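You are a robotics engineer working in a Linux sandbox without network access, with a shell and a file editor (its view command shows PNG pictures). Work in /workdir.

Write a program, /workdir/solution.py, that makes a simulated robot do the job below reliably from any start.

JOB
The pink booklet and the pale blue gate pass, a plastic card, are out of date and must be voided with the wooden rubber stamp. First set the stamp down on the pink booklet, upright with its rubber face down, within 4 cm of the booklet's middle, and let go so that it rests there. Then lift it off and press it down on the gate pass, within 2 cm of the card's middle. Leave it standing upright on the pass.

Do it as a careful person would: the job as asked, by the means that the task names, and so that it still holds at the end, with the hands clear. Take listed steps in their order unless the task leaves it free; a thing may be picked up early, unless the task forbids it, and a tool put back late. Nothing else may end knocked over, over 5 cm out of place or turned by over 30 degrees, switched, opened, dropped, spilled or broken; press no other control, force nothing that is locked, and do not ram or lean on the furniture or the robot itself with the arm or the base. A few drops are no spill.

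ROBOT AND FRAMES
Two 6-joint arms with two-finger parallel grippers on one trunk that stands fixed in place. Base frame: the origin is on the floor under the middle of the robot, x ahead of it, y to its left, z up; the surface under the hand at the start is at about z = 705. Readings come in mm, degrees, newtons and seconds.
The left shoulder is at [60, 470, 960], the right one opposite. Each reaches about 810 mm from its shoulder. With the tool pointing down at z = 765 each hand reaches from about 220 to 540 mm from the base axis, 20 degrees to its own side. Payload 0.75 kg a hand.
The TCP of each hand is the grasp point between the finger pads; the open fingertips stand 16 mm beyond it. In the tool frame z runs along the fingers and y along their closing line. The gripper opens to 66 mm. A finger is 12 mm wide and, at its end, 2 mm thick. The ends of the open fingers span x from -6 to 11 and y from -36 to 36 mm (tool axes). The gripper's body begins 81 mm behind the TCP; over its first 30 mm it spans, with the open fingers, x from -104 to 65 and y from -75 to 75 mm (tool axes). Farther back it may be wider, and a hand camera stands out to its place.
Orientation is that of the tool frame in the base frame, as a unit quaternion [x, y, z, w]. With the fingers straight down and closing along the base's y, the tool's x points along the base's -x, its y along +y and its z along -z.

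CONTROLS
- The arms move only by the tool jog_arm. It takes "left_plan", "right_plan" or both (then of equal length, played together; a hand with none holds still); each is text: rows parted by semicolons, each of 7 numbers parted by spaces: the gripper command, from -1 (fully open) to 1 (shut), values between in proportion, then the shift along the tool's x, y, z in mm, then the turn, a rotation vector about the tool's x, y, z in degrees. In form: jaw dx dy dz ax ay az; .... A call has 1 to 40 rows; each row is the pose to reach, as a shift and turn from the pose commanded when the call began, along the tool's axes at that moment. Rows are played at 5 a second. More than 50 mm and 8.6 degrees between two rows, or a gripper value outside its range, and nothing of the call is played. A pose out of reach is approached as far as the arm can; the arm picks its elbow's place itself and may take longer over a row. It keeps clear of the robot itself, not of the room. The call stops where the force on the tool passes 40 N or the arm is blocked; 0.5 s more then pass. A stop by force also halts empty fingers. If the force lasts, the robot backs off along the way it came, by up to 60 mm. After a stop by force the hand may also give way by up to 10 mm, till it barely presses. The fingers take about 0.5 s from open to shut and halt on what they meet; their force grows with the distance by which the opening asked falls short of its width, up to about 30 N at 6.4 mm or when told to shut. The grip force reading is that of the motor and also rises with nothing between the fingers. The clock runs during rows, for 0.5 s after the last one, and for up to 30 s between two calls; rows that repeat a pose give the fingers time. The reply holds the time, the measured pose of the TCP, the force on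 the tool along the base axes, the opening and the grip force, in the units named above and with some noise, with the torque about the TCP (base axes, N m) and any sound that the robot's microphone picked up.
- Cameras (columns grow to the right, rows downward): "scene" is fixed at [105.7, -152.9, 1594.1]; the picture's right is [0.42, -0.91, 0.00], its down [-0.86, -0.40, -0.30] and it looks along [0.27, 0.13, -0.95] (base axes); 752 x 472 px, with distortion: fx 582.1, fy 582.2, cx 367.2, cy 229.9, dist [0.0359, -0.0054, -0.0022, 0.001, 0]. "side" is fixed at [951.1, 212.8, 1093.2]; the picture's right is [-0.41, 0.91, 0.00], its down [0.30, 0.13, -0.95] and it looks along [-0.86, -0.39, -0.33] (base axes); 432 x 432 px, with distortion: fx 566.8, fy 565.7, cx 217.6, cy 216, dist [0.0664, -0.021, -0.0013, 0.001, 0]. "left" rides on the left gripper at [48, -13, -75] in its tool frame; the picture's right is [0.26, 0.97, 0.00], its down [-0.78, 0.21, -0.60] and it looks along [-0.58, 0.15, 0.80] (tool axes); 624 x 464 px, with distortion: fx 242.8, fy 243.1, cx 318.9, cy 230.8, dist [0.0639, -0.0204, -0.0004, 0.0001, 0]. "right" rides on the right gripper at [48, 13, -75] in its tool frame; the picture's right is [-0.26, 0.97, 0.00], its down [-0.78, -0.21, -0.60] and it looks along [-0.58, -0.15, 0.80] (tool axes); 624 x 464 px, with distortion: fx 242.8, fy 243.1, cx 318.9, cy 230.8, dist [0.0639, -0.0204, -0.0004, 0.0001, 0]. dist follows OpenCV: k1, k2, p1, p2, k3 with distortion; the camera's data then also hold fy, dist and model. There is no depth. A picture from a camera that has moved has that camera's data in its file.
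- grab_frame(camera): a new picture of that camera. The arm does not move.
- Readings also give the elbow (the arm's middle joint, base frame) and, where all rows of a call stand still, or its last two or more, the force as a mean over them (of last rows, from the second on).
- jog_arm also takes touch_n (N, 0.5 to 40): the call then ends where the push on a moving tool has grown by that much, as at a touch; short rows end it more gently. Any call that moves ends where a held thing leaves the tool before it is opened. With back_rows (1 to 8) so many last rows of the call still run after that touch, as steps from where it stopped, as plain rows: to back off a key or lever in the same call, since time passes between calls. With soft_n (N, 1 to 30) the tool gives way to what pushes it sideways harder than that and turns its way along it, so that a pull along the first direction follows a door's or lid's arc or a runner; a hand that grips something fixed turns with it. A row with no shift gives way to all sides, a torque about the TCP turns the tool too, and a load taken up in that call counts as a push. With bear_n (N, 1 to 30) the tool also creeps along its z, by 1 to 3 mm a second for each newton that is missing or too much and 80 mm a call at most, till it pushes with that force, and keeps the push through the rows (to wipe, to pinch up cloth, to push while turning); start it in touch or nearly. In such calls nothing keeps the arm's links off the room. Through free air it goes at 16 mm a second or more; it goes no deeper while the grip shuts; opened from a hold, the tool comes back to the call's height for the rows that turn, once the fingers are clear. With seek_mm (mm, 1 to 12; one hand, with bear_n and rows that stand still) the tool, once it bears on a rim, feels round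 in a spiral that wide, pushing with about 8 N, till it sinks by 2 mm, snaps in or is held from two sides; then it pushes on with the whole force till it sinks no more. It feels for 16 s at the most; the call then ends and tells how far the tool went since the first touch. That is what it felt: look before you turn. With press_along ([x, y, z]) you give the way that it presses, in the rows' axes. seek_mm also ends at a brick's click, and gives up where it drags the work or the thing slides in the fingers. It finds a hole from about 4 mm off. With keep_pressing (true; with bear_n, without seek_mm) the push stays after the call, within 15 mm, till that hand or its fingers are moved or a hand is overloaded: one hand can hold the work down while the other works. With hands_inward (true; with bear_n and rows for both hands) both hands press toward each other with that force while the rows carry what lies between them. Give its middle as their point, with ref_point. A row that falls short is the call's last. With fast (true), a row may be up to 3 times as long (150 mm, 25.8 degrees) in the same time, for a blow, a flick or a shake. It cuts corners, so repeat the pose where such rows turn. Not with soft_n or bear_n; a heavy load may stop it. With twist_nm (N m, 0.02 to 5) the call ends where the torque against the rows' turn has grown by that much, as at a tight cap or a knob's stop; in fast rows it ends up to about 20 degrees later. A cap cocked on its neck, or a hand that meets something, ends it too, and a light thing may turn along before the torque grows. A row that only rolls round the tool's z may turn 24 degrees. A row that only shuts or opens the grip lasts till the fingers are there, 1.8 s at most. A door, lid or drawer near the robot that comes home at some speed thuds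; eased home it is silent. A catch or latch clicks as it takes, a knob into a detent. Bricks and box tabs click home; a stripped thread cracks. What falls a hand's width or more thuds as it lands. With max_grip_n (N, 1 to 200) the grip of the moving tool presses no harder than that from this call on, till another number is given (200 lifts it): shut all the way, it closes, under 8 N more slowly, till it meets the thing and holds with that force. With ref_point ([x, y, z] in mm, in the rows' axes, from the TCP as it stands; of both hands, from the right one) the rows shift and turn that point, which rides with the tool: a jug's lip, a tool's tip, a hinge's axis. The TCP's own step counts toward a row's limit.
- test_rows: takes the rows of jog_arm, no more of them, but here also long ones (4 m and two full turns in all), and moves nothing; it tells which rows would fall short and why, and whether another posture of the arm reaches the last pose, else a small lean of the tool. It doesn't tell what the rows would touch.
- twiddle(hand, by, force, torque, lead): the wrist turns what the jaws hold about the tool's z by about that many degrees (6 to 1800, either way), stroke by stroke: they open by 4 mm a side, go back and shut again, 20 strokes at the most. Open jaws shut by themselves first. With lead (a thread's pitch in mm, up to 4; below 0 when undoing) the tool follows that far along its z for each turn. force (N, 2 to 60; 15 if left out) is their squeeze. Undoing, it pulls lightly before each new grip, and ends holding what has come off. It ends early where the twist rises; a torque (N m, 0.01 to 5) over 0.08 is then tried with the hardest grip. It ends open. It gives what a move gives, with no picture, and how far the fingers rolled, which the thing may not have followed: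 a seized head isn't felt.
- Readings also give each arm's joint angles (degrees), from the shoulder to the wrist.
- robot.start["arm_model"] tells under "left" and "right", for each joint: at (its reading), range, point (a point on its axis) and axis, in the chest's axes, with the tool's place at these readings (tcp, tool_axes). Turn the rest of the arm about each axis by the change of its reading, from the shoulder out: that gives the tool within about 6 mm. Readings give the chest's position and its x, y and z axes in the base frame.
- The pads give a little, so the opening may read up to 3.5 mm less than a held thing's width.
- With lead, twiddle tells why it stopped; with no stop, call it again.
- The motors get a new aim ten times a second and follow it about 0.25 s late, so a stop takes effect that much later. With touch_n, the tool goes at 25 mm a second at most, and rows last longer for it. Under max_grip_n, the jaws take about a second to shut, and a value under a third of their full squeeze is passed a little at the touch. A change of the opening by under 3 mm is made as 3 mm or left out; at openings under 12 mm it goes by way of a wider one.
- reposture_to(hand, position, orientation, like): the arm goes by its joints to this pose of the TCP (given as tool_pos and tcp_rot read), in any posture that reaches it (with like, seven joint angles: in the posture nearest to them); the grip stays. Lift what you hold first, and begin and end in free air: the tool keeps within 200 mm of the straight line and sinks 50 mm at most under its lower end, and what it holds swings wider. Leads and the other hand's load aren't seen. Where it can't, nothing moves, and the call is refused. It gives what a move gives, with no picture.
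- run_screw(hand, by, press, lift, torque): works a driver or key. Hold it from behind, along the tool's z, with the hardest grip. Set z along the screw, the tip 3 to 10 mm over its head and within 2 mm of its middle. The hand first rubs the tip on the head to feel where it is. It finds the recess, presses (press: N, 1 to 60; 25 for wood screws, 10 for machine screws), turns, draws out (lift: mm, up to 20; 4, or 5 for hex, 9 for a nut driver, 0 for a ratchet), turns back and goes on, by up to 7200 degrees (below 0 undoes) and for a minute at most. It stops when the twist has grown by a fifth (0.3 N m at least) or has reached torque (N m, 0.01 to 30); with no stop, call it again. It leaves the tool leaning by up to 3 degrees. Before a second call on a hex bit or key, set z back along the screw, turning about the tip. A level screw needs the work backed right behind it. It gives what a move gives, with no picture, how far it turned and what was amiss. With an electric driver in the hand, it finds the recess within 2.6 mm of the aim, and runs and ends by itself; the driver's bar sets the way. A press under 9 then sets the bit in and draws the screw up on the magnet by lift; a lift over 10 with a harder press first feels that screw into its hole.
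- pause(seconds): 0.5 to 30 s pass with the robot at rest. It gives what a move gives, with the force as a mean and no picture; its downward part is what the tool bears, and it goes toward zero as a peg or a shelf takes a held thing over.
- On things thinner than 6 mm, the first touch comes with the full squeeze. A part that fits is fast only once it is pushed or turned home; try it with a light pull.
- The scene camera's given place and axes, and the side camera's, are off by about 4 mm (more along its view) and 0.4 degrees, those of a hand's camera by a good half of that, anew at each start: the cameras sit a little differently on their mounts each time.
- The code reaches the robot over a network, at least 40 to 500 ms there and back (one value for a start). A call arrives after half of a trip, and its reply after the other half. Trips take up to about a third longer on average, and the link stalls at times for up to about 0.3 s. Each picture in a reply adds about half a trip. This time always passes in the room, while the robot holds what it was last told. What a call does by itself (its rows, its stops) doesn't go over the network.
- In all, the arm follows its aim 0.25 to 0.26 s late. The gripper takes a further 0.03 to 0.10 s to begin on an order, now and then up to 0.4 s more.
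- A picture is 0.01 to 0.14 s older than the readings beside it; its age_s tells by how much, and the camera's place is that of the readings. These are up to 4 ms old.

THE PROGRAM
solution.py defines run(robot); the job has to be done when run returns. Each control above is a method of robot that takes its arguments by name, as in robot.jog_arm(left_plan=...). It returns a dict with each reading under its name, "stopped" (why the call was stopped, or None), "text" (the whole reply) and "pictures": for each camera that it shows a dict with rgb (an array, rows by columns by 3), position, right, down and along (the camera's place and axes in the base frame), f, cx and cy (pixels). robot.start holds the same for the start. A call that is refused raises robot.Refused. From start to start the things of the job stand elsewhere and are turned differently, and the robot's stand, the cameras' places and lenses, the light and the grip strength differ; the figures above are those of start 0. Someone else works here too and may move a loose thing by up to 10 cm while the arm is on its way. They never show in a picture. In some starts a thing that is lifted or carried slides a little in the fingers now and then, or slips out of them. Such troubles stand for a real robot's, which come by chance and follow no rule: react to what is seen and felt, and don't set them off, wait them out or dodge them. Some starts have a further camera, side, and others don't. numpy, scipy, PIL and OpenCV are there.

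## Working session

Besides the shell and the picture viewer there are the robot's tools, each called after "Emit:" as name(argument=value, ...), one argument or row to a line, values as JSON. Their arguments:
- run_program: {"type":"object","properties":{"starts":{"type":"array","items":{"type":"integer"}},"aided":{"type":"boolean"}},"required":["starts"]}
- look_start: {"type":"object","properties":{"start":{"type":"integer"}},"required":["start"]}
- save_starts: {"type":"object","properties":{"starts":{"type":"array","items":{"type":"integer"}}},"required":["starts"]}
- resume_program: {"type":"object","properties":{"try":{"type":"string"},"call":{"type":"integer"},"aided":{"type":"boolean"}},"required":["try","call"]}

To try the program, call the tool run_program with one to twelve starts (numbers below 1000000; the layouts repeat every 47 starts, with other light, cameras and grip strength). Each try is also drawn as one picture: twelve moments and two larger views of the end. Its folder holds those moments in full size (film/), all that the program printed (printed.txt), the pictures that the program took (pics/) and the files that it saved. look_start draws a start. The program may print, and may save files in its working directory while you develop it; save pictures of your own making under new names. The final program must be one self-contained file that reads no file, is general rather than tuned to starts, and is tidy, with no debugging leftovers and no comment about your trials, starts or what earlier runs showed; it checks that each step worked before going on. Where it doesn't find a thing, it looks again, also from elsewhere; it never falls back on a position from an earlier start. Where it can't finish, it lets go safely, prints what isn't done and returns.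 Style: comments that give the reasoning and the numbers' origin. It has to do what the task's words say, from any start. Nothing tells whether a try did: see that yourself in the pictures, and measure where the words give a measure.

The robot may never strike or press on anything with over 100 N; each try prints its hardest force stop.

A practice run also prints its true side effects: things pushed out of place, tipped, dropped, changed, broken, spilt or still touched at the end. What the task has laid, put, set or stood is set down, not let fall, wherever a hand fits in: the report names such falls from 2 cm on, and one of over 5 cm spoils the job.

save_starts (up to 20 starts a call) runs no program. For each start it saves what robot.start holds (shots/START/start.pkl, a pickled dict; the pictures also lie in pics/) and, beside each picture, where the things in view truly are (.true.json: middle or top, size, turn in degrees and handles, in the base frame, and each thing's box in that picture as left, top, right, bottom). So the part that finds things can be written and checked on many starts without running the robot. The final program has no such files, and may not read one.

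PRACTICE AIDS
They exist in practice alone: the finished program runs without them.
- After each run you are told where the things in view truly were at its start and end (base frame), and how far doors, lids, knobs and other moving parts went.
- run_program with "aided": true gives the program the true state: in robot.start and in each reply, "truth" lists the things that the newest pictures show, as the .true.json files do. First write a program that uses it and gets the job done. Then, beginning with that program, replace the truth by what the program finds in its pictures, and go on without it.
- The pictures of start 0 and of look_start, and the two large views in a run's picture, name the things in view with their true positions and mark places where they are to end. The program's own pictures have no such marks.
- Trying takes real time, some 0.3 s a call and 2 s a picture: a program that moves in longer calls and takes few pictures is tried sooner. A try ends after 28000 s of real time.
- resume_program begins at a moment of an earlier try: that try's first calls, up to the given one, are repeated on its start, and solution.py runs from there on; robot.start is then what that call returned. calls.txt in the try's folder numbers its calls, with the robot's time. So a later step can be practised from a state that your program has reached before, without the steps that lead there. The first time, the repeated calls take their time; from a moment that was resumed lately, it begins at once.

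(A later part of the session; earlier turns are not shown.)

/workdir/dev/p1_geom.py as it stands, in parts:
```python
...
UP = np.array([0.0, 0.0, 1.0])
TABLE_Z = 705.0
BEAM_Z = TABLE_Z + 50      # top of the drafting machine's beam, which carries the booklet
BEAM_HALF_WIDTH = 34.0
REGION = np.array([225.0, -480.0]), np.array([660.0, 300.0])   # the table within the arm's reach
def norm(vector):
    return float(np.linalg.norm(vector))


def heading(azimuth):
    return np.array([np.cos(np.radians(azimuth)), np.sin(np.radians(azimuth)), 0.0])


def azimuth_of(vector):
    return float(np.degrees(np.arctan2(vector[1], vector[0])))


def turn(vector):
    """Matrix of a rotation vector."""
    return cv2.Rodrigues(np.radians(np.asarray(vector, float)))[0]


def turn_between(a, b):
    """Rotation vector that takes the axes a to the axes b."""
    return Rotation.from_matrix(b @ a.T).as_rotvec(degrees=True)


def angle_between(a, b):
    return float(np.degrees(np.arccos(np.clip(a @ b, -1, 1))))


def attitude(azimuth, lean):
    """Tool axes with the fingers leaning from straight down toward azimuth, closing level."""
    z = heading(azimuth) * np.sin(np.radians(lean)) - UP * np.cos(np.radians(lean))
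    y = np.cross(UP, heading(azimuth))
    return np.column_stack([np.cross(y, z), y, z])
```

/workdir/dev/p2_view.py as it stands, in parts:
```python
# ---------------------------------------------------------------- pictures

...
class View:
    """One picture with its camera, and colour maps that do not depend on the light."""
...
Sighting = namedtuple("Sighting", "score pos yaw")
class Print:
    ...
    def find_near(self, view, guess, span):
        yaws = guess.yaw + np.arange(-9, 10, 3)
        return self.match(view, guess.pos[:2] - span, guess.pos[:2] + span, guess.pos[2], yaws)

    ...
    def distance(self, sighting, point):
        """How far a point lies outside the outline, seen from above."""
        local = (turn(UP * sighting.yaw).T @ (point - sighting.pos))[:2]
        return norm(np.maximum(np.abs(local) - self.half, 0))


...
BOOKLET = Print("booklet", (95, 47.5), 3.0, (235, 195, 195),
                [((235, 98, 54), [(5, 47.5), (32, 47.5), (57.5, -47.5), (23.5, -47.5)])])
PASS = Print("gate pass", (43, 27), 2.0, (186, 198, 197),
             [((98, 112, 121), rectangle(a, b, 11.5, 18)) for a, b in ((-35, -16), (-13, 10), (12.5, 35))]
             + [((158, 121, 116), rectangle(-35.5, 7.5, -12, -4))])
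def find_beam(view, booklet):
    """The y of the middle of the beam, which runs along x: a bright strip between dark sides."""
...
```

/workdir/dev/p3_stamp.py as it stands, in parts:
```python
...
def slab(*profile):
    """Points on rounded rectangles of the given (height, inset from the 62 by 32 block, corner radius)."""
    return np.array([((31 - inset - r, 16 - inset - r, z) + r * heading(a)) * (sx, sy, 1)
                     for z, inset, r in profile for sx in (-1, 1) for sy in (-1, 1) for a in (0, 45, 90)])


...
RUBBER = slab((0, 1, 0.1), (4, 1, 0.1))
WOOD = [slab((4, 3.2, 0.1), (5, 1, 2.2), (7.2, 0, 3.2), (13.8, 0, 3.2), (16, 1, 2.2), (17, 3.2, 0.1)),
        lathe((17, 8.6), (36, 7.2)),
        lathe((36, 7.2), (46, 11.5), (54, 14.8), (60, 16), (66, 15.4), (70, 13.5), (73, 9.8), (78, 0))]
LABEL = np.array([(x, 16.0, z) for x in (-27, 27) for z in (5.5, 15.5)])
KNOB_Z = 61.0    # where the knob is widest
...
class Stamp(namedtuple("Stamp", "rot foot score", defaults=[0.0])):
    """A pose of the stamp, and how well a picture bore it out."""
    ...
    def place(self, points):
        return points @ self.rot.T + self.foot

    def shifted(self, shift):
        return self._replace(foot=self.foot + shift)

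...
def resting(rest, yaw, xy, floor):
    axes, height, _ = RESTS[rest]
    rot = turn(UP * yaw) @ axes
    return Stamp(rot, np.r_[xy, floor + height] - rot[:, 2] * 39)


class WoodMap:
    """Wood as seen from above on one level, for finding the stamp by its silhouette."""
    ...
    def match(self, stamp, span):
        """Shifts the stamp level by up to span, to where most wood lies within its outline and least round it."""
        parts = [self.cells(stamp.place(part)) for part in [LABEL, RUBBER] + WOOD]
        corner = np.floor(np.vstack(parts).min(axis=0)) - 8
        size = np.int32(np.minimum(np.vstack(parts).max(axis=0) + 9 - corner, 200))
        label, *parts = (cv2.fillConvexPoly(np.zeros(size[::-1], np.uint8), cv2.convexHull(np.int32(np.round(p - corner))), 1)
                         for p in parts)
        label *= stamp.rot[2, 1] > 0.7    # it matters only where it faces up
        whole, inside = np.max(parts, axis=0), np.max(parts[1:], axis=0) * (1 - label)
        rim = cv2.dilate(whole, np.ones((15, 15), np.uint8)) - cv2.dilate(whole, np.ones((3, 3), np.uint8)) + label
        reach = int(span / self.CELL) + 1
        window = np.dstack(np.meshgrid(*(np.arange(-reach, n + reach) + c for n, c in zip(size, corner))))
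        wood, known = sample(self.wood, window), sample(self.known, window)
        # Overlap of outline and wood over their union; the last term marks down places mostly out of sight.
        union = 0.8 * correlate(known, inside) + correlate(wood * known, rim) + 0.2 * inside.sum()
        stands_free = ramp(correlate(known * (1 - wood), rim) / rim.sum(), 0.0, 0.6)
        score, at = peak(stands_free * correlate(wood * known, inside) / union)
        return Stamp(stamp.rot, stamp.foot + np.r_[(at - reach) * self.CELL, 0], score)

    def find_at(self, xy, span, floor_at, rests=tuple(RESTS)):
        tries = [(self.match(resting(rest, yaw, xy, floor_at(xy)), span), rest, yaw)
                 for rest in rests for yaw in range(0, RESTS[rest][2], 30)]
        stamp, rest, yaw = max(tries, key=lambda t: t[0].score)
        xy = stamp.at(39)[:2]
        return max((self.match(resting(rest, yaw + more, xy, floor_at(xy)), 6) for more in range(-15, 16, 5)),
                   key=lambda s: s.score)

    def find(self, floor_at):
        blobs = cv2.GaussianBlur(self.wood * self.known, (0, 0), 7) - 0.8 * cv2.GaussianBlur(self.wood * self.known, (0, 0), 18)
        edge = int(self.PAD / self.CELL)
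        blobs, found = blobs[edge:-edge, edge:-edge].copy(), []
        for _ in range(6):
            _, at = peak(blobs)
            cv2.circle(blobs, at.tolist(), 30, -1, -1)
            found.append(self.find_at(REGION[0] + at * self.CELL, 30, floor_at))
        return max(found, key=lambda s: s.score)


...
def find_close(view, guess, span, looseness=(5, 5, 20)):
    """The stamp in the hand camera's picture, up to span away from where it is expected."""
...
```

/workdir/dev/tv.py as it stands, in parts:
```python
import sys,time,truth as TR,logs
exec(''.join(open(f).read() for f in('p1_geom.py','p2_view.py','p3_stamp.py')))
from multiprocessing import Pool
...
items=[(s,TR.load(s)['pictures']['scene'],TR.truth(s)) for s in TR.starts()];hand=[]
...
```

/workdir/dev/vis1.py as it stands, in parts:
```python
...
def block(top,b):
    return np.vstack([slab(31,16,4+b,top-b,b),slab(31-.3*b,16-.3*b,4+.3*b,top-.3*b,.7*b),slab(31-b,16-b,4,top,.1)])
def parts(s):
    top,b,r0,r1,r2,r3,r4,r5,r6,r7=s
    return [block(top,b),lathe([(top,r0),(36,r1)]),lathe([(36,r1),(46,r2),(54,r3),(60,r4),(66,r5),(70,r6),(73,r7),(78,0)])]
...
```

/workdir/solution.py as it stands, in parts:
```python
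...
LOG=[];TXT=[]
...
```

View /workdir/dev/m1.png

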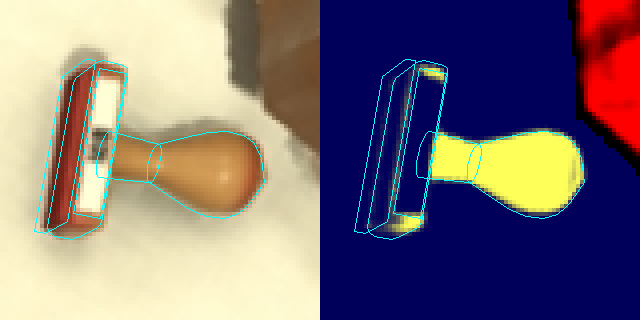

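```bash
cd /workdir/dev; python3 - <<'E'
s=open('p3_stamp.py').read()
s=s.replace('''        whole, inside = np.max(parts, axis=0), np.max(parts[1:], axis=0) * (1 - label)
''','''        rubber = parts[0] * (stamp.tilt > 45)
        whole, inside = np.max(parts, axis=0), np.max(parts[1:], axis=0) * (1 - label) * (1 - rubber)
''').replace("        label *= stamp.rot[2, 1] > 0.7    # it matters only where it faces up\n","        label *= stamp.rot[2, 1] > 0.7    # label and rubber show only where the stamp lies\n")
s=s.replace('''    def find(self, floor_at):
''','''    def find(self, floor_at, most_y=REGION[1][1]):
''').replace("blobs, found = blobs[edge:-edge, edge:-edge].copy(), []","blobs, found = blobs[edge:int((most_y - self.low[1]) / self.CELL), edge:-edge].copy(), []")
open('p3_stamp.py','w').write(s)
E
cat > p4_arm.py <<'E'
# ---------------------------------------------------------------- the arm

class Setback(Exception):
    """A step did not work out; the job goes on from a fresh look."""


class Arm:
    """Moves one arm. Its joints stick, so the command is made to lead each joint by the friction it must overcome."""

    def __init__(self, robot, hand):
        self.robot, self.hand, self.jaw = robot, hand, -1.0
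        model, chest = robot.start["arm_model"][hand], np.array(robot.start["chest position"])
        self.zero, self.axis, self.pivot = np.array(model["at"]), np.array(model["axis"]), model["point"] + chest
        self.limits = np.transpose(model["range"])
        self.home = model["tcp"] + chest, Rotation.from_matrix(np.transpose(model["tool_axes"])).as_matrix()
        self.shoulder = self.pivot[1]
        self.lead = np.zeros(7)    # commanded less measured joint angles
        self.read(robot.start)

    def read(self, reply):
        self.pos = np.array(reply[f"{self.hand}_tool_pos"])
        self.rot = Rotation.from_quat(reply[f"{self.hand}_tcp_rot"]).as_matrix()
        self.gap = reply[f"{self.hand}_finger_gap"]
        self.joints = self.inverse(self.pos, self.rot, reply[f"{self.hand}_joint angles"])

    def forward(self, joints):
        """The tool's place and axes at these joint angles, and the Jacobian."""
        rot, shift, axes, pivots = np.eye(3), np.zeros(3), [], []
        for axis, pivot, angle in zip(self.axis, self.pivot, joints - self.zero):
            axes.append(rot @ axis)
            pivots.append(rot @ pivot + shift)
            rot = rot @ turn(axis * angle)
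            shift = pivots[-1] - rot @ pivot
        pos = rot @ self.home[0] + shift
        return pos, rot @ self.home[1], np.vstack([np.radians(np.cross(axes, pos - pivots)).T, np.transpose(axes)])

    def inverse(self, pos, rot, joints, rounds=8):
        joints, weight = np.array(joints, float), np.array([1, 1, 1, 3, 3, 3.0])
        for _ in range(rounds):
            at, axes, jacobian = self.forward(joints)
            jacobian, miss = jacobian * weight[:, None], np.r_[pos - at, turn_between(axes, rot)] * weight
            joints += np.clip(np.linalg.solve(jacobian.T @ jacobian + 0.5 * np.eye(7), jacobian.T @ miss), -10, 10)
        return joints

    def reach(self, pos):
        return norm((pos - self.shoulder)[:2])

    def azimuth(self, pos):
        return azimuth_of(pos - self.shoulder)

    def polar(self, azimuth, reach, z):
        return np.r_[(self.shoulder + reach * heading(azimuth))[:2], z]

    def friction_band(self, pos):
        """The measured leads at which each joint starts to turn back and forth; the shoulder's grows with reach."""
        lift = np.interp(self.reach(pos), [420, 690], [1.05, 2.2])
        return np.array([-0.1, -lift, 0, -0.55, 0, -0.3, 0]), np.array([0.1, 0.65, 0, 0.55, 0, 0.3, 0])

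    def send(self, rows, **options):
        plan = "; ".join(" ".join(f"{value:.2f}" for value in (self.jaw, *row)) for row in rows)
        reply = self.robot.jog_arm(**{f"{self.hand}_plan": plan}, **options)
        self.read(reply)
        return reply

    def follow(self, postures):
        """Plays a list of joint angles."""
        joints, lead, aims = self.joints, self.lead, [self.joints + self.lead]
        for posture in postures:
            low, high = self.friction_band(self.forward(posture)[0])
            change = posture - joints
            new_lead = np.where(change > 0.08, np.maximum(high, lead), np.where(change < -0.08, np.minimum(low, lead), lead))
            if np.abs(new_lead - lead).max() > 0.8:    # a row of its own takes up the slack
                aims.append(joints + new_lead)
            joints, lead = posture, new_lead
            aims.append(joints + lead)
        poses = [self.forward(aim)[:2] for aim in aims]
        for first in range(0, len(poses) - 1, 40):
            pos, rot = poses[first]
            reply = self.send([np.r_[(p - pos) @ rot, turn_between(rot, r) @ rot] for p, r in poses[first + 1:first + 41]])
            if reply["stopped"]:    # the command then stays where the arm is
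                self.lead = np.zeros(7)
                raise Setback(f"the {self.hand} arm was stopped: {reply['stopped']}")
        low, high = self.friction_band(self.pos)
        self.lead = np.clip(aims[-1] - self.joints, low - 0.3, high + 0.3)
        if norm(self.pos - self.forward(joints)[0]) > 25:
            raise Setback(f"the {self.hand} arm fell short")

    def move(self, *way, step=20.0):
        """Straight lines through the given (place, axes), at most step mm and 5 degrees a row."""
        pos, rot, postures = self.pos, self.rot, [self.joints]
        for to_pos, to_rot in way:
            spin = turn_between(rot, to_rot)
            count = int(max(norm(to_pos - pos) / step, norm(spin) / 5)) + 1
            for share in np.arange(1, count + 1) / count:
                postures.append(self.inverse(pos + share * (to_pos - pos), turn(share * spin) @ rot, postures[-1]))
            pos, rot = to_pos, to_rot
        self.follow(postures[1:])

    def settle(self, pos, rot, step=10.0, within=2.5):
        """Moves there, and makes up for what friction left over."""
        for _ in range(3):
            self.move((pos, rot), step=step)
            if norm(self.pos - pos) < within:
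                return

    def posture(self, pos, rot, wrist, roll=0.0):
        """Joint angles for a pose, with the wrist bent and rolled about as given."""
        return self.inverse(pos, rot, [self.azimuth(pos), 30, 0, 120, 0, wrist, roll], rounds=40)

    def swing(self, posture):
        """Goes by the joints, which passes safely through the straight wrist, where the joints' axes line up."""
        change = posture - self.joints
        poses = [self.forward(self.joints + share * change)[:2] for share in np.linspace(0, 1, 21)]
        strides = [max(norm(b[0] - a[0]) / 28, norm(turn_between(a[1], b[1])) / 6) for a, b in zip(poses, poses[1:])]
        count = int(max(20 * max(strides), np.abs(change).max() / 8)) + 1
        self.follow([self.joints + change * (i + 1) / count for i in range(count)])

    def grip(self, opening):
        aim, self.jaw = self.joints + self.lead, 1 - opening / 33
        self.send([np.zeros(6)] * 3)
        self.lead = aim - self.joints

    def bear_down(self, force, seconds):
        """Sinks straight down till the tool pushes with that force; the push ends with the call."""
        reply = self.send([np.zeros(6)] * int(5 * seconds), bear_n=force, press_along=(-UP @ self.rot).tolist())
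        self.lead = np.zeros(7)
        if reply["stopped"]:
            raise Setback(f"the press was stopped: {reply['stopped']}")


E
cat > p5_job.py <<'E'
# ---------------------------------------------------------------- the job

OPENING = 54.0       # 11 mm clear on each side of the knob
STAND_OFF = 70.0     # the hand looks at the stamp from this far behind it
CARRY = 22.0         # the rubber's height over what it passes: clear of it, yet no great fall
PRINT_SURE, STAMP_SURE, FIT_SURE = 0.55, 0.68, 0.3    # matches with the wrong thing score less


class GiveUp(Exception):
    """The job cannot go on."""


class Job:
    """Places in the room are those that the scene camera gives; plus self.offset they are those that the arm reads."""

    def __init__(self, robot):
        self.robot, self.arm = robot, Arm(robot, "right")
        self.papers, self.beam_y = {}, None
        self.stamp = None        # where it was last seen, in the room
        self.held = None         # its pose in the tool's frame while it is held
        self.plumb = None        # its axis in the tool's frame when it stood there
        self.lean = 60.0
        self.offset = np.zeros(3)

    def look(self, camera):
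        return View(self.robot.grab_frame(camera=camera)["pictures"][camera])

    # ---- the lie of the land

    def clearance(self, point):
        """Level distance to the booklet and the beam, which stand higher than a stamp's block."""
        return min(BOOKLET.distance(self.papers[BOOKLET], point), max(abs(point[1] - self.beam_y) - BEAM_HALF_WIDTH, 0))

    def floor_at(self, xy):
        return TABLE_Z if self.clearance(np.r_[xy, 0]) > 0 else BEAM_Z + 2

    def goal(self, paper):
        middle = self.papers[paper].pos
        if paper is BOOKLET:
            # It overhangs the beam and would tip under a load there: aim over the beam, a little toward the robot.
            return middle + (-12, np.clip(self.beam_y - middle[1], -17, 17), 0)
        return middle

    def approach(self, point):
        """The azimuth for the fingers: away from the shoulder, but swivelled where the hand would meet the robot's slab."""
        azimuth = self.arm.azimuth(point)
        while azimuth < 100:
            x, y, _ = heading(azimuth)
            # The slab begins at x = 177; the hand reaches 87 mm back and 75 mm to the side; 15 mm to spare.
            if point[0] - STAND_OFF * max(x, 0) > 177 + 87 * x + 75 * y + 15:
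                break
            azimuth += 2
        return azimuth

    # ---- looking

    def park_left(self):
        left = Arm(self.robot, "left")
        azimuth = left.azimuth(left.pos)
        # Up, in and then aside: the books in the magazine file stand up to z = 1060.
        left.move((left.polar(azimuth, left.reach(left.pos), 1140), attitude(azimuth, 30)),
                  (left.polar(azimuth, 380, 1150), attitude(azimuth, 20)),
                  (left.polar(-5, 300, 1150), attitude(-5, 10)), step=30)

    def park(self):
        """Takes the empty hand out of the scene camera's way."""
        arm = self.arm
        if arm.pos[2] < 880:
            arm.move((np.r_[arm.pos[:2], 900], arm.rot))
        arm.swing(arm.posture(arm.polar(5, 380, 920), attitude(5, 55), -40))

    def lookouts(self):
        """Views of the table by the hand's camera, from its left, middle and right."""
        for azimuth, reach in ((56, 460), (42, 380), (22, 340)):
            self.arm.swing(self.arm.posture(self.arm.polar(azimuth, reach, 930), attitude(azimuth, 15), 40))
            yield self.look("right")

    def find_paper(self, paper, z, scene):
        sighting = paper.find(scene, z)
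        if sighting.score >= PRINT_SURE:
            return sighting
        # Glare can wash the print out. The hand sees it from another angle but places it only roughly,
        # so that look tells where to match it in the scene's picture.
        for view in self.lookouts():
            rough = paper.find(view, z)
            if rough.score >= PRINT_SURE:
                sighting = paper.find_near(scene, rough, 45)
                return sighting if sighting.score > 0.25 else rough
        raise GiveUp(f"the {paper.name} is nowhere to be seen")

    def find_stamp(self, scene):
        most_y = self.beam_y + 60    # beyond the beam lie brown bin bags

        def search(view):
            return WoodMap(view, TABLE_Z + 30).find(self.floor_at, most_y)

        stamp = search(scene)
        if stamp.score >= STAMP_SURE:
            return stamp
        for view in self.lookouts():
            stamp = search(view)
            if stamp.score >= STAMP_SURE:
                return stamp
        raise GiveUp("the stamp is nowhere to be seen")

    def survey(self):
        self.park()
        scene = self.look("scene")
        if not self.papers:
            self.papers[BOOKLET] = self.find_paper(BOOKLET, BEAM_Z + 2, scene)
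            self.beam_y = find_beam(scene, self.papers[BOOKLET])[0]
            self.papers[PASS] = self.find_paper(PASS, TABLE_Z + 1, scene)
        else:
            self.track(BOOKLET, scene)
            self.track(PASS, scene)
        self.stamp = self.find_stamp(scene)

    def track(self, paper, scene):
        """Notices that the paper has been moved."""
        last = self.papers[paper]
        there, best = paper.find_near(scene, last, 3), paper.find(scene, last.pos[2])
        if norm(best.pos - last.pos) > 6 and best.score > max(there.score + 0.1, min(PRINT_SURE, 0.9 * last.score)):
            self.papers[paper] = best
            return True
        return False

    def see_stamp(self, scene, guess, span):
        """The stamp in the scene's picture, if it is near the guess and stands as guessed."""
        wood = WoodMap(scene, guess.at(30)[2])
        stamp = max((wood.match(guess._replace(rot=turn(UP * yaw) @ guess.rot), span) for yaw in range(-12, 13, 4)),
                    key=lambda s: s.score)
        return stamp if stamp.score >= 0.6 else None

    def in_hand(self, stamp):
        return Stamp(self.arm.rot.T @ stamp.rot, (stamp.foot - self.arm.pos) @ self.arm.rot)

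    def from_hand(self, held):
        return Stamp(self.arm.rot @ held.rot, self.arm.rot @ held.foot + self.arm.pos)

    def check_hold(self):
        """Measures anew how the stamp sits in the fingers."""
        if self.arm.gap < 10:
            self.held = None
            raise Setback("the stamp is not in the fingers")
        seen = find_close(self.look("right"), self.from_hand(self.held), 15, (10, 10, 10))
        if seen.score >= FIT_SURE:
            self.held = self.in_hand(seen)

    # ---- handling

    def pick_up(self):
        arm, stamp = self.arm, self.stamp
        if stamp.tilt > 20:
            raise GiveUp("the stamp has fallen over")
        # The wrist, 200 mm behind the fingers, works well up to 545 mm from the shoulder's axis.
        needed = np.degrees(np.arcsin(np.clip((arm.reach(self.goal(BOOKLET)) - 545) / 200, 0, 1)))
        self.lean = float(np.clip(needed, 60, 66))
        azimuth = self.approach(stamp.foot)
        rot, back = attitude(azimuth, self.lean), -heading(azimuth)
        arm.jaw = 1 - OPENING / 33
        lookout = stamp.at(KNOB_Z) + self.offset + STAND_OFF * back + 35 * UP
        if norm(arm.pos - lookout) > 40:
            arm.swing(arm.posture(lookout + 70 * UP, rot, -40))
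            arm.move((lookout, rot))
        scene = self.look("scene")
        self.stamp = self.see_stamp(scene, stamp, 8) or self.see_stamp(scene, stamp, 30) or stamp
        seen = self.stamp.shifted(self.offset)
        for span, behind, above in ((50, 42, 6), (15, 0, 0), (10, 0, 0)):
            seen = find_close(self.look("right"), seen, span)
            if seen.score < FIT_SURE or seen.tilt > 15:
                raise Setback("the stamp is not where it was seen")
            target = seen.at(KNOB_Z) + behind * back + above * UP
            if norm(target - arm.pos) > 3:
                arm.settle(target, rot, within=2.5 + behind / 20)
        self.offset = seen.foot - self.stamp.foot
        self.plumb = arm.rot.T @ seen.rot[:, 2]
        arm.grip(0)
        self.held = self.in_hand(seen)
        self.check_hold()

    def pose_for(self, foot):
        """The pose of the tool that has the rubber's middle at this place in the room, and the stamp upright."""
        pivot = turn_between_vectors(self.held.rot[:, 2], self.plumb)[1]    # it can swing about the closing line
        rot = attitude(self.approach(foot), self.lean)
        if abs(pivot) > 5:
            rot = attitude(self.approach(foot), np.clip(self.lean + pivot, 50, 70))
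        return foot + self.offset - rot @ self.held.foot, rot

    def gate(self, low, high):
        """The place on the table, on the way from low to high, where the stamp can rise or sink clear of the booklet."""
        point, back = low.copy(), -heading(self.approach(low))
        while self.clearance(point) < 55:
            point += 4 * back
        way = (high - point) * (1, 1, 0)
        while self.clearance(point + 4 * way / norm(way)) >= 55:
            point += 4 * way / norm(way)
        return point

    def carry(self, paper):
        """Takes the stamp to just over the paper, looking at both on the way."""
        arm = self.arm
        here = self.from_hand(self.held).foot - self.offset
        here[2] = self.floor_at(here[:2]) if here[2] > BEAM_Z - 15 else TABLE_Z
        arm.move(self.pose_for(here + CARRY * UP), step=8)
        self.check_hold()
        self.track(paper, self.look("scene"))
        goal = self.goal(paper)
        if abs(goal[2] - here[2]) > 20:
            gate = self.gate(*sorted((here, goal), key=lambda point: point[2]))
            for z in here[2], goal[2]:
                arm.move(self.pose_for(np.r_[gate[:2], z + CARRY]), step=15)
                self.check_hold()
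            self.track(paper, self.look("scene"))
        for _ in range(4):
            goal = self.goal(paper) + CARRY * UP
            arm.settle(*self.pose_for(goal), step=15, within=4)
            self.check_hold()
            scene, read = self.look("scene"), self.from_hand(self.held)
            moved = self.track(paper, scene)
            seen = self.see_stamp(scene, read.shifted(-self.offset), 35)
            if seen:
                self.offset = read.foot - seen.foot
            if not moved and norm(read.foot - self.offset - goal) < 10:
                return

    def set_down(self, paper, force):
        arm, goal = self.arm, self.goal(paper)
        arm.move(self.pose_for(goal + 10 * UP), step=6)
        self.check_hold()
        arm.move(self.pose_for(goal), step=3)
        arm.bear_down(force, 3)
        self.check_hold()
        seen = self.from_hand(self.held)
        self.offset[2] = seen.foot[2] - goal[2]
        arm.grip(OPENING)
        self.held = None
        back = -heading(self.approach(goal))
        arm.move((arm.pos + 35 * back + 8 * UP, arm.rot), (arm.pos + STAND_OFF * back + 35 * UP, arm.rot), step=10)
        self.robot.pause(seconds=2)
        seen = find_close(self.look("right"), seen, 20)
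        if seen.score < FIT_SURE or seen.tilt > 15:
            raise Setback(f"the stamp does not stand on the {paper.name}")
        self.stamp = seen.shifted(-self.offset)

    def miss(self, paper):
        """How far from the paper's middle the stamp stands."""
        scene = self.look("scene")
        self.track(paper, scene)
        upright = resting("upright", azimuth_of(self.stamp.rot[:, 0]), self.stamp.foot[:2], self.papers[paper].pos[2])
        self.stamp = self.see_stamp(scene, upright, 35) or upright
        return norm(self.stamp.foot - self.papers[paper].pos)

    def stamp_on(self, paper, force, within):
        for _ in range(6):
            try:
                if self.held is None:
                    if self.stamp is None:
                        self.survey()
                    self.pick_up()
                self.carry(paper)
                self.set_down(paper, force)
                if self.miss(paper) <= within:
                    return
            except Setback as setback:
                print(f"Trying again: {setback}.")
                if self.held is None:
                    self.stamp = None
                    self.arm.grip(OPENING)
        raise GiveUp(f"the stamp could not be set on the {paper.name}")


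def turn_between_vectors(a, b):
    axis = np.cross(a, b)
    return axis / (norm(axis) + 1e-9) * angle_between(a, b)


def run(robot):
    job = Job(robot)
    try:
        job.park_left()
        job.stamp_on(BOOKLET, 3, 33)
        job.stamp_on(PASS, 12, 13)
        job.park()
        print("Done.")
    except GiveUp as why:
        print(f"Not done: {why}.")
E
cat > dbg.py <<'E'


# ======== debug wrapper (development only)
import pickle,traceback
_run=run;LOG=[];TXT=[];T={};ST={'t':0}
def say(*a): TXT.append(' '.join(str(np.round(x).astype(int)).replace('  ',' ') if isinstance(x,np.ndarray) else ('%.2f'%x if isinstance(x,float) else str(x)) for x in a))
NAMES={'rubber stamp':'S','pink booklet':'B','expired gate pass':'C'}
class Spy:
    def __init__(s,r): s.r=r;s.start=r.start;s.Refused=r.Refused;s.last=r.start;s.upd(r.start)
    def upd(s,o):
        for t in o.get('truth',[]):
            n=NAMES.get(t['name'])
            if n:
                if n in T and n!='S' and norm(np.subtract(T[n]['centre'],t['centre']))>2: say('  !!MOVED',n,T[n]['centre'],t['centre'],T[n]['yaw'],t['yaw'],t['tilt'])
                T[n]=t
    def __getattr__(s,n):
        def f(**k):
            o=getattr(s.r,n)(**k);s.upd(o)
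            if n=='grab_frame':
                c=k['camera'];p=dict(o['pictures'][c]);p['rgb']=cv2.imencode('.png',p['rgb'])[1]
                LOG.append((f"{len(LOG)}",c,{'pictures':{c:p},'T':dict(T),'reading':{a:b for a,b in s.last.items() if a not in('truth','pictures')}}))
            elif n!='test_rows':
                s.last=o;h='left' if 'left_plan' in k else 'right'
                extra=[l for l in o['text'].split('\n') if not l.startswith(('left_','right_','chest','clock','stopped','truth'))]
                say(' ',n[:3]+('B' if 'bear_n' in k else ''),'t%.0f'%o['clock'],np.array(o[h+'_tool_pos']),'F',np.array(o[h+'_ft_force']),'g',o[h+'_finger_gap'],'%.0f'%o[h+'_grasp_force'],'j',np.array(o[h+'_joint angles'][4:]),o['stopped'] or '',*extra)
            return o
        return f
def tfoot():
    if 'S' not in T: return np.zeros(3)
    t=T['S'];return np.array(t['centre'])+(np.array(t['centre'])-t['handles'][0])*39/22
def tknob(): return np.array(T['S']['handles'][0]) if 'S' in T else np.zeros(3)
def wrap(obj,name,post,pre=None):
    f=getattr(obj,name) if obj else globals()[name]
    def g(*a,**k):
        if pre: pre(*a,**k)
        r=f(*a,**k)
        if post: post(r,*a,**k)
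        return r
    setattr(obj,name,g) if obj else globals().__setitem__(name,g)
def terr(p,n): return p-T[n]['centre'] if n in T else ''
wrap(None,'find_close',lambda r,v,g,*a:say('   close#%d'%(len(LOG)-1),r.score,'tilt %.0f'%r.tilt,'d',r.at(61)-g.at(61),'err',r.at(61)-tknob(),'inhand',(r.at(61)-JOB.arm.pos)@JOB.arm.rot,'T',T.get('S',{}).get('centre'),T.get('S',{}).get('tilt')))
wrap(Job,'see_stamp',lambda r,s,v,g,span:say('   see#%d'%(len(LOG)-1),*((r.score,'d',r.foot-g.foot,'err',terr(r.at(39),'S')) if r else ('NONE',))))
wrap(Print,'find',lambda r,s,v,z:say('   find#%d'%(len(LOG)-1),s.name,r.score,r.pos,'err',terr(r.pos,'B' if s is BOOKLET else 'C')))
wrap(WoodMap,'find',lambda r,*a:say('   findS#%d'%(len(LOG)-1),r.score,'tilt %.0f'%r.tilt,r.at(39),'err',terr(r.at(39),'S')))
wrap(Job,'track',lambda r,s,p,v:r and say('   TRACKED',p.name))
wrap(Job,'miss',lambda r,s,p:say('MISS',p.name,r,'true',terr(tfoot(),'B' if p is BOOKLET else 'C'),'tilt',T.get('S',{}).get('tilt')))
for _n in('survey','pick_up','carry','set_down','stand_up'):
    if hasattr(Job,_n): wrap(Job,_n,None,lambda s,*a,_n=_n:say(_n.upper(),'offset',s.offset))
wrap(Job,'__init__',lambda r,s,*a:globals().__setitem__('JOB',s))
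_print=print
def print(*a): say('PRINT',*a);_print(*a)
def run(robot):
    try: _run(Spy(robot))
    except Exception: say(traceback.format_exc());raise
    finally:
        pickle.dump(LOG,open('log.pkl','wb'));open('trace.txt','w').write('\n'.join(TXT)+'\n')
E
cat > mk.sh <<'E'
#!/bin/bash
cd /workdir/dev; cat p1_geom.py p2_view.py p3_stamp.py p4_arm.py p5_job.py > ../solution.py
[ "$1" = final ] || cat dbg.py >> ../solution.py
python3 -c "exec(open('/workdir/solution.py').read())" && wc -l ../solution.py
E
chmod +x mk.sh; ./mk.sh; python3 tv.py stamp
python3 -c "
from tv import *
for s,p,T in hand:
    if 'high' in s:
        v=View(p);r=WoodMap(v,735).find(lambda xy:705,150);print(s,[(round(q.score,2),(q.pos-T[n]['centre']).round()) for F,z,n in((BOOKLET,757,'pink booklet'),(PASS,706,'expired gate pass')) for q in [F.find(v,z)]],r.score,r.tilt,r.at(39)-T['rubber stamp']['centre'])
for s,p,T in items:
    if s in (15,5,14):
        t=T['pink booklet'];q=BOOKLET.find_near(View(p),Sighting(0,np.array(t['centre'])+[20,-15,1],t['yaw']+4),45);print(s,q.score,q.pos-t['centre'])
"
```

```text
856 ../solution.py
== stamp 76 37s median 0.85
good 10bk_hover: 0.75 t0 e3 | 5cd_far: 0.76 t0 e7 | 10bk_back: 0.77 t0 e2 | 4end: 0.77 t90 e5 | 5cd_back: 0.80 t0 e7 | 5end: 0.81 t0 e7 | 31: 0.81 t0 e4 | 59: 0.81 t0 e5 | 20: 0.82 t0 e9
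bad 33: 0.71 t107 e14 | 8: 0.71 t107 e12 | 5bk_back: 0.72 t107 e8 | 5bk_hover: 0.72 t0 e205 | 5cd_hover: 0.77 t107 e7 | 39: 0.85 t107 e11 | 15: 0.85 t107 e8 | 10cd_hover: 0.86 t107 e5 | 10end: 0.87 t107 e6 | 10cd_back: 0.87 t107 e6 | 10cd_far: 0.88 t107 e8 | 2: 0.88 t107 e5 | 28: 0.89 t107 e16 | 55: 0.90 t107 e5
10p1_high [(0.43, array([-59., -65.,   1.])), (0.76, array([-4., -4.,  0.]))] 0.8162752830652791 90.0 [  8.5   9.  -23. ]
26p1_high [(0.6, array([ 0., -9.,  1.])), (0.83, array([ 1., -6.,  0.]))] 0.6908149287908015 8.537736462515939e-07 [-1.  -4.5  0. ]
4p1_high [(0.32, array([ -23., -126.,    1.])), (0.4, array([159.,  73.,   0.]))] 0.8065013172501708 0.0 [ 4. 11.  0.]
5p1_high [(0.4, array([109., 107.,   1.])), (0.85, array([15., -6.,  0.]))] 0.8254643953977906 90.0 [ 16.   6. -23.]
5 0.4417079985141754 [2. 6. 1.]
14 0.5361893773078918 [-7.  6.  1.]
15 0.3306254744529724 [8. 9. 1.]
```

```bash
cd /workdir/dev; python3 - <<'E'
s=open('p3_stamp.py').read()
a=s.index('        parts = [self.cells');b=s.index('        reach = int(span / self.CELL)')
s=s[:a]+'''        # Parts from back to front: 1 for wood, 2 for the rubber and the label where they face the camera.
        sight = (self.eye - stamp.foot) @ stamp.rot
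        parts = [(RUBBER, 2)] + [(part, 1) for part in WOOD] + [(RUBBER, 2)] * (stamp.tilt > 45 and bool(sight[2] < 0))
        parts += [(LABEL, 2)] * bool(stamp.rot[2, 1] > 0.7)
        parts = [(self.cells(stamp.place(part)), kind) for part, kind in parts]
        cells = np.vstack([part for part, _ in parts])
        corner = np.floor(cells.min(axis=0)) - 8
        size = np.int32(np.minimum(cells.max(axis=0) + 9 - corner, 200))
        drawn = np.zeros(size[::-1], np.uint8)
        for part, kind in parts:
            cv2.fillConvexPoly(drawn, cv2.convexHull(np.int32(np.round(part - corner))), kind)
        inside = np.uint8(drawn == 1)
        rim = cv2.dilate(np.uint8(drawn > 0), np.ones((15, 15), np.uint8)) - cv2.dilate(inside, np.ones((3, 3), np.uint8))
'''+s[b:]
s=s.replace("stamp, rest, yaw = max(tries, key=lambda t: t[0].score)","stamp, rest, yaw = max(tries, key=lambda t: t[0].score + 0.04 * (t[1] == \"upright\"))")
open('p3_stamp.py','w').write(s)
E
python3 tv.py stamp; ./mk.sh
```

```text
== stamp 76 37s median 0.85
good 5bk_back: 0.68 t0 e7 | 10bk_hover: 0.75 t0 e3 | 5cd_far: 0.76 t0 e7 | 10bk_back: 0.77 t0 e2 | 4end: 0.78 t90 e5 | 10end: 0.79 t0 e2 | 10cd_back: 0.79 t0 e2 | 39: 0.79 t0 e6 | 5cd_back: 0.80 t0 e7
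bad 5bk_hover: 0.69 t0 e204 | 33: 0.72 t107 e5 | 8: 0.74 t107 e13 | 5cd_hover: 0.77 t107 e7
860 ../solution.py
```

Emit:
run_program(
  starts=[4,40],
  aided=true,
)

```text
start 4: the program ran to its end; ended at 114 s after 74 calls; force stops 0; side effects: none; picture: runs/010_start4/film.png
truly, at the start (base frame, mm): rubber stamp middle [491.0, -59.0, 744.0], turned -90.0 degrees; pink booklet middle [488.0, 84.0, 756.0], turned -138.0 degrees; expired gate pass middle [446.0, -195.0, 706.0], turned -117.0 degrees; sketch book middle [518.0, 262.0, 883.0], turned -91.0 degrees; garden catalogue middle [525.0, 276.0, 868.0], turned -91.0 degrees; rural architecture book middle [524.0, 290.0, 860.0], turned -91.0 degrees; bin bag roll middle [382.0, 198.0, 738.0], turned -93.0 degrees; stove catalogue middle [528.0, 303.0, 858.0], turned -91.0 degrees; ironwork catalogue middle [531.0, 314.0, 855.0], turned -91.0 degrees; roof light catalogue middle [533.0, 326.0, 853.0], turned -91.0 degrees; stair catalogue middle [526.0, 338.0, 860.0], turned -91.0 degrees; magazine file middle [518.0, 303.0, 862.0], turned -91.0 degrees; bin bag roll tail middle [345.0, 302.0, 710.0], its own corners [[306.0, 367.0, 705.0], [299.0, 247.0, 710.0], [384.0, 242.0, 708.0], [390.0, 362.0, 705.0]], 96% lying open; drafting machine beam middle [688.0, 108.0, 740.0], slid to 0.0 (shut -420.0, open 20.0); filled bin bag middle [715.0, -165.0, 781.0]; drafting tape middle [630.0, -415.0, 714.0], turned -90.0 degrees
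truly, at the end (base frame, mm): rubber stamp middle [451.0, -185.0, 745.0], turned -98.0 degrees; pink booklet middle [491.0, 85.0, 756.0], turned -138.0 degrees; expired gate pass middle [446.0, -195.0, 706.0], turned -117.0 degrees; eraser middle [610.0, -485.0, 711.0], turned -20.0 degrees; drafting tape middle [630.0, -415.0, 714.0], turned -90.0 degrees; clutch pencil middle [640.0, -570.0, 710.0], turned 2.0 degrees; clutch pencil middle [640.0, -600.0, 710.0], turned -3.0 degrees; calculator clear key middle [590.0, -667.0, 722.0], slid to -0.0 (shut 0.0, open 3.0); calculator one key middle [616.0, -669.0, 722.0], slid to -0.0 (shut 0.0, open 3.0); calculator zero key middle [588.0, -693.0, 722.0], slid to -0.0 (shut 0.0, open 3.0); stair catalogue middle [526.0, 338.0, 860.0], turned -91.0 degrees; calculator four key middle [642.0, -671.0, 722.0], slid to -0.0 (shut 0.0, open 3.0); calculator two key middle [614.0, -695.0, 722.0], slid to -0.0 (shut 0.0, open 3.0); calculator equals key middle [586.0, -719.0, 722.0], slid to -0.0 (shut 0.0, open 3.0); sketch book middle [518.0, 262.0, 883.0], turned -91.0 degrees; roof light catalogue middle [533.0, 326.0, 853.0], turned -91.0 degrees
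truly, parts that move: drafting machine beam slides from -420 (shut) to 20 (open) mm: 0 at the start, -0.1 to 0 on the way, -0.1 at the end; calculator clear key slides from 0 (shut) to 3 (open) mm: -0 at the start, -0 to -0 on the way, -0 at the end; calculator one key slides from 0 (shut) to 3 (open) mm: -0 at the start, -0 to -0 on the way, -0 at the end; calculator four key slides from 0 (shut) to 3 (open) mm: -0 at the start, -0 to -0 on the way, -0 at the end; calculator two key slides from 0 (shut) to 3 (open) mm: -0 at the start, -0 to -0 on the way, -0 at the end; calculator five key slides from 0 (shut) to 3 (open) mm: -0 at the start, -0 to -0 on the way, -0 at the end; drawing lamp upper arm turns from -5 (shut) to 35 (open) degrees: -0 at the start, -0 to -0 on the way, -0 at the end; calculator zero key slides from 0 (shut) to 3 (open) mm: -0 at the start, -0 to -0 on the way, -0 at the end
Done.

start 40: the program ran to its end; ended at 135 s after 101 calls; force stops 0; side effects: none; picture: runs/010_start40/film.png
truly, at the start (base frame, mm): rubber stamp middle [261.0, 39.0, 744.0], turned -90.0 degrees; pink booklet middle [438.0, 134.0, 756.0], turned -138.0 degrees; expired gate pass middle [429.0, -174.0, 706.0], turned -155.0 degrees; sketch book middle [468.0, 312.0, 883.0], turned -91.0 degrees; garden catalogue middle [475.0, 326.0, 868.0], turned -91.0 degrees; rural architecture book middle [474.0, 340.0, 860.0], turned -91.0 degrees; bin bag roll middle [332.0, 248.0, 738.0], turned -93.0 degrees; stove catalogue middle [478.0, 353.0, 858.0], turned -91.0 degrees; ironwork catalogue middle [481.0, 364.0, 855.0], turned -91.0 degrees; roof light catalogue middle [483.0, 376.0, 853.0], turned -91.0 degrees; stair catalogue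 middle [476.0, 388.0, 860.0], turned -91.0 degrees; magazine file middle [468.0, 353.0, 862.0], turned -91.0 degrees; filled bin bag middle [665.0, -115.0, 781.0]; bin bag roll tail middle [295.0, 352.0, 710.0], its own corners [[256.0, 417.0, 705.0], [249.0, 297.0, 710.0], [334.0, 292.0, 708.0], [340.0, 412.0, 705.0]], 96% lying open; drafting machine beam middle [638.0, 158.0, 740.0], slid to 0.0 (shut -420.0, open 20.0); drafting tape middle [580.0, -365.0, 714.0], turned -90.0 degrees
truly, at the end (base frame, mm): rubber stamp middle [445.0, -156.0, 745.0], turned -151.0 degrees; pink booklet middle [445.0, 137.0, 756.0], turned -137.0 degrees; expired gate pass middle [429.0, -174.0, 706.0], turned -155.0 degrees; eraser middle [560.0, -435.0, 711.0], turned -20.0 degrees; drafting tape middle [580.0, -365.0, 714.0], turned -90.0 degrees; clutch pencil middle [590.0, -520.0, 710.0], turned 2.0 degrees; clutch pencil middle [590.0, -550.0, 710.0], turned -3.0 degrees; calculator clear key middle [540.0, -617.0, 722.0], slid to -0.0 (shut 0.0, open 3.0); calculator one key middle [566.0, -619.0, 722.0], slid to -0.0 (shut 0.0, open 3.0); calculator zero key middle [538.0, -643.0, 722.0], slid to -0.0 (shut 0.0, open 3.0); calculator four key middle [592.0, -621.0, 722.0], slid to -0.0 (shut 0.0, open 3.0); calculator two key middle [564.0, -645.0, 722.0], slid to -0.0 (shut 0.0, open 3.0); stair catalogue middle [476.0, 388.0, 860.0], turned -91.0 degrees; sketch book middle [468.0, 312.0, 883.0], turned -91.0 degrees; calculator equals key middle [536.0, -669.0, 722.0], slid to -0.0 (shut 0.0, open 3.0); garden catalogue middle [475.0, 326.0, 868.0], turned -91.0 degrees
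truly, parts that move: drafting machine beam slides from -420 (shut) to 20 (open) mm: 0 at the start, -0.2 to 0 on the way, -0.2 at the end; calculator four key slides from 0 (shut) to 3 (open) mm: -0 at the start, -0 to -0 on the way, -0 at the end; calculator seven key slides from 0 (shut) to 3 (open) mm: -0 at the start, -0 to -0 on the way, -0 at the end; calculator five key slides from 0 (shut) to 3 (open) mm: -0 at the start, -0 to -0 on the way, -0 at the end; drawing lamp upper arm turns from -5 (shut) to 35 (open) degrees: -0 at the start, -0 to -0 on the way, -0 at the end; calculator clear key slides from 0 (shut) to 3 (open) mm: -0 at the start, -0 to -0 on the way, -0 at the end; calculator one key slides from 0 (shut) to 3 (open) mm: -0 at the start, -0 to -0 on the way, -0 at the end; calculator zero key slides from 0 (shut) to 3 (open) mm: -0 at the start, -0 to -0 on the way, -0 at the end
Trying again: the right arm fell short.
Done.
```

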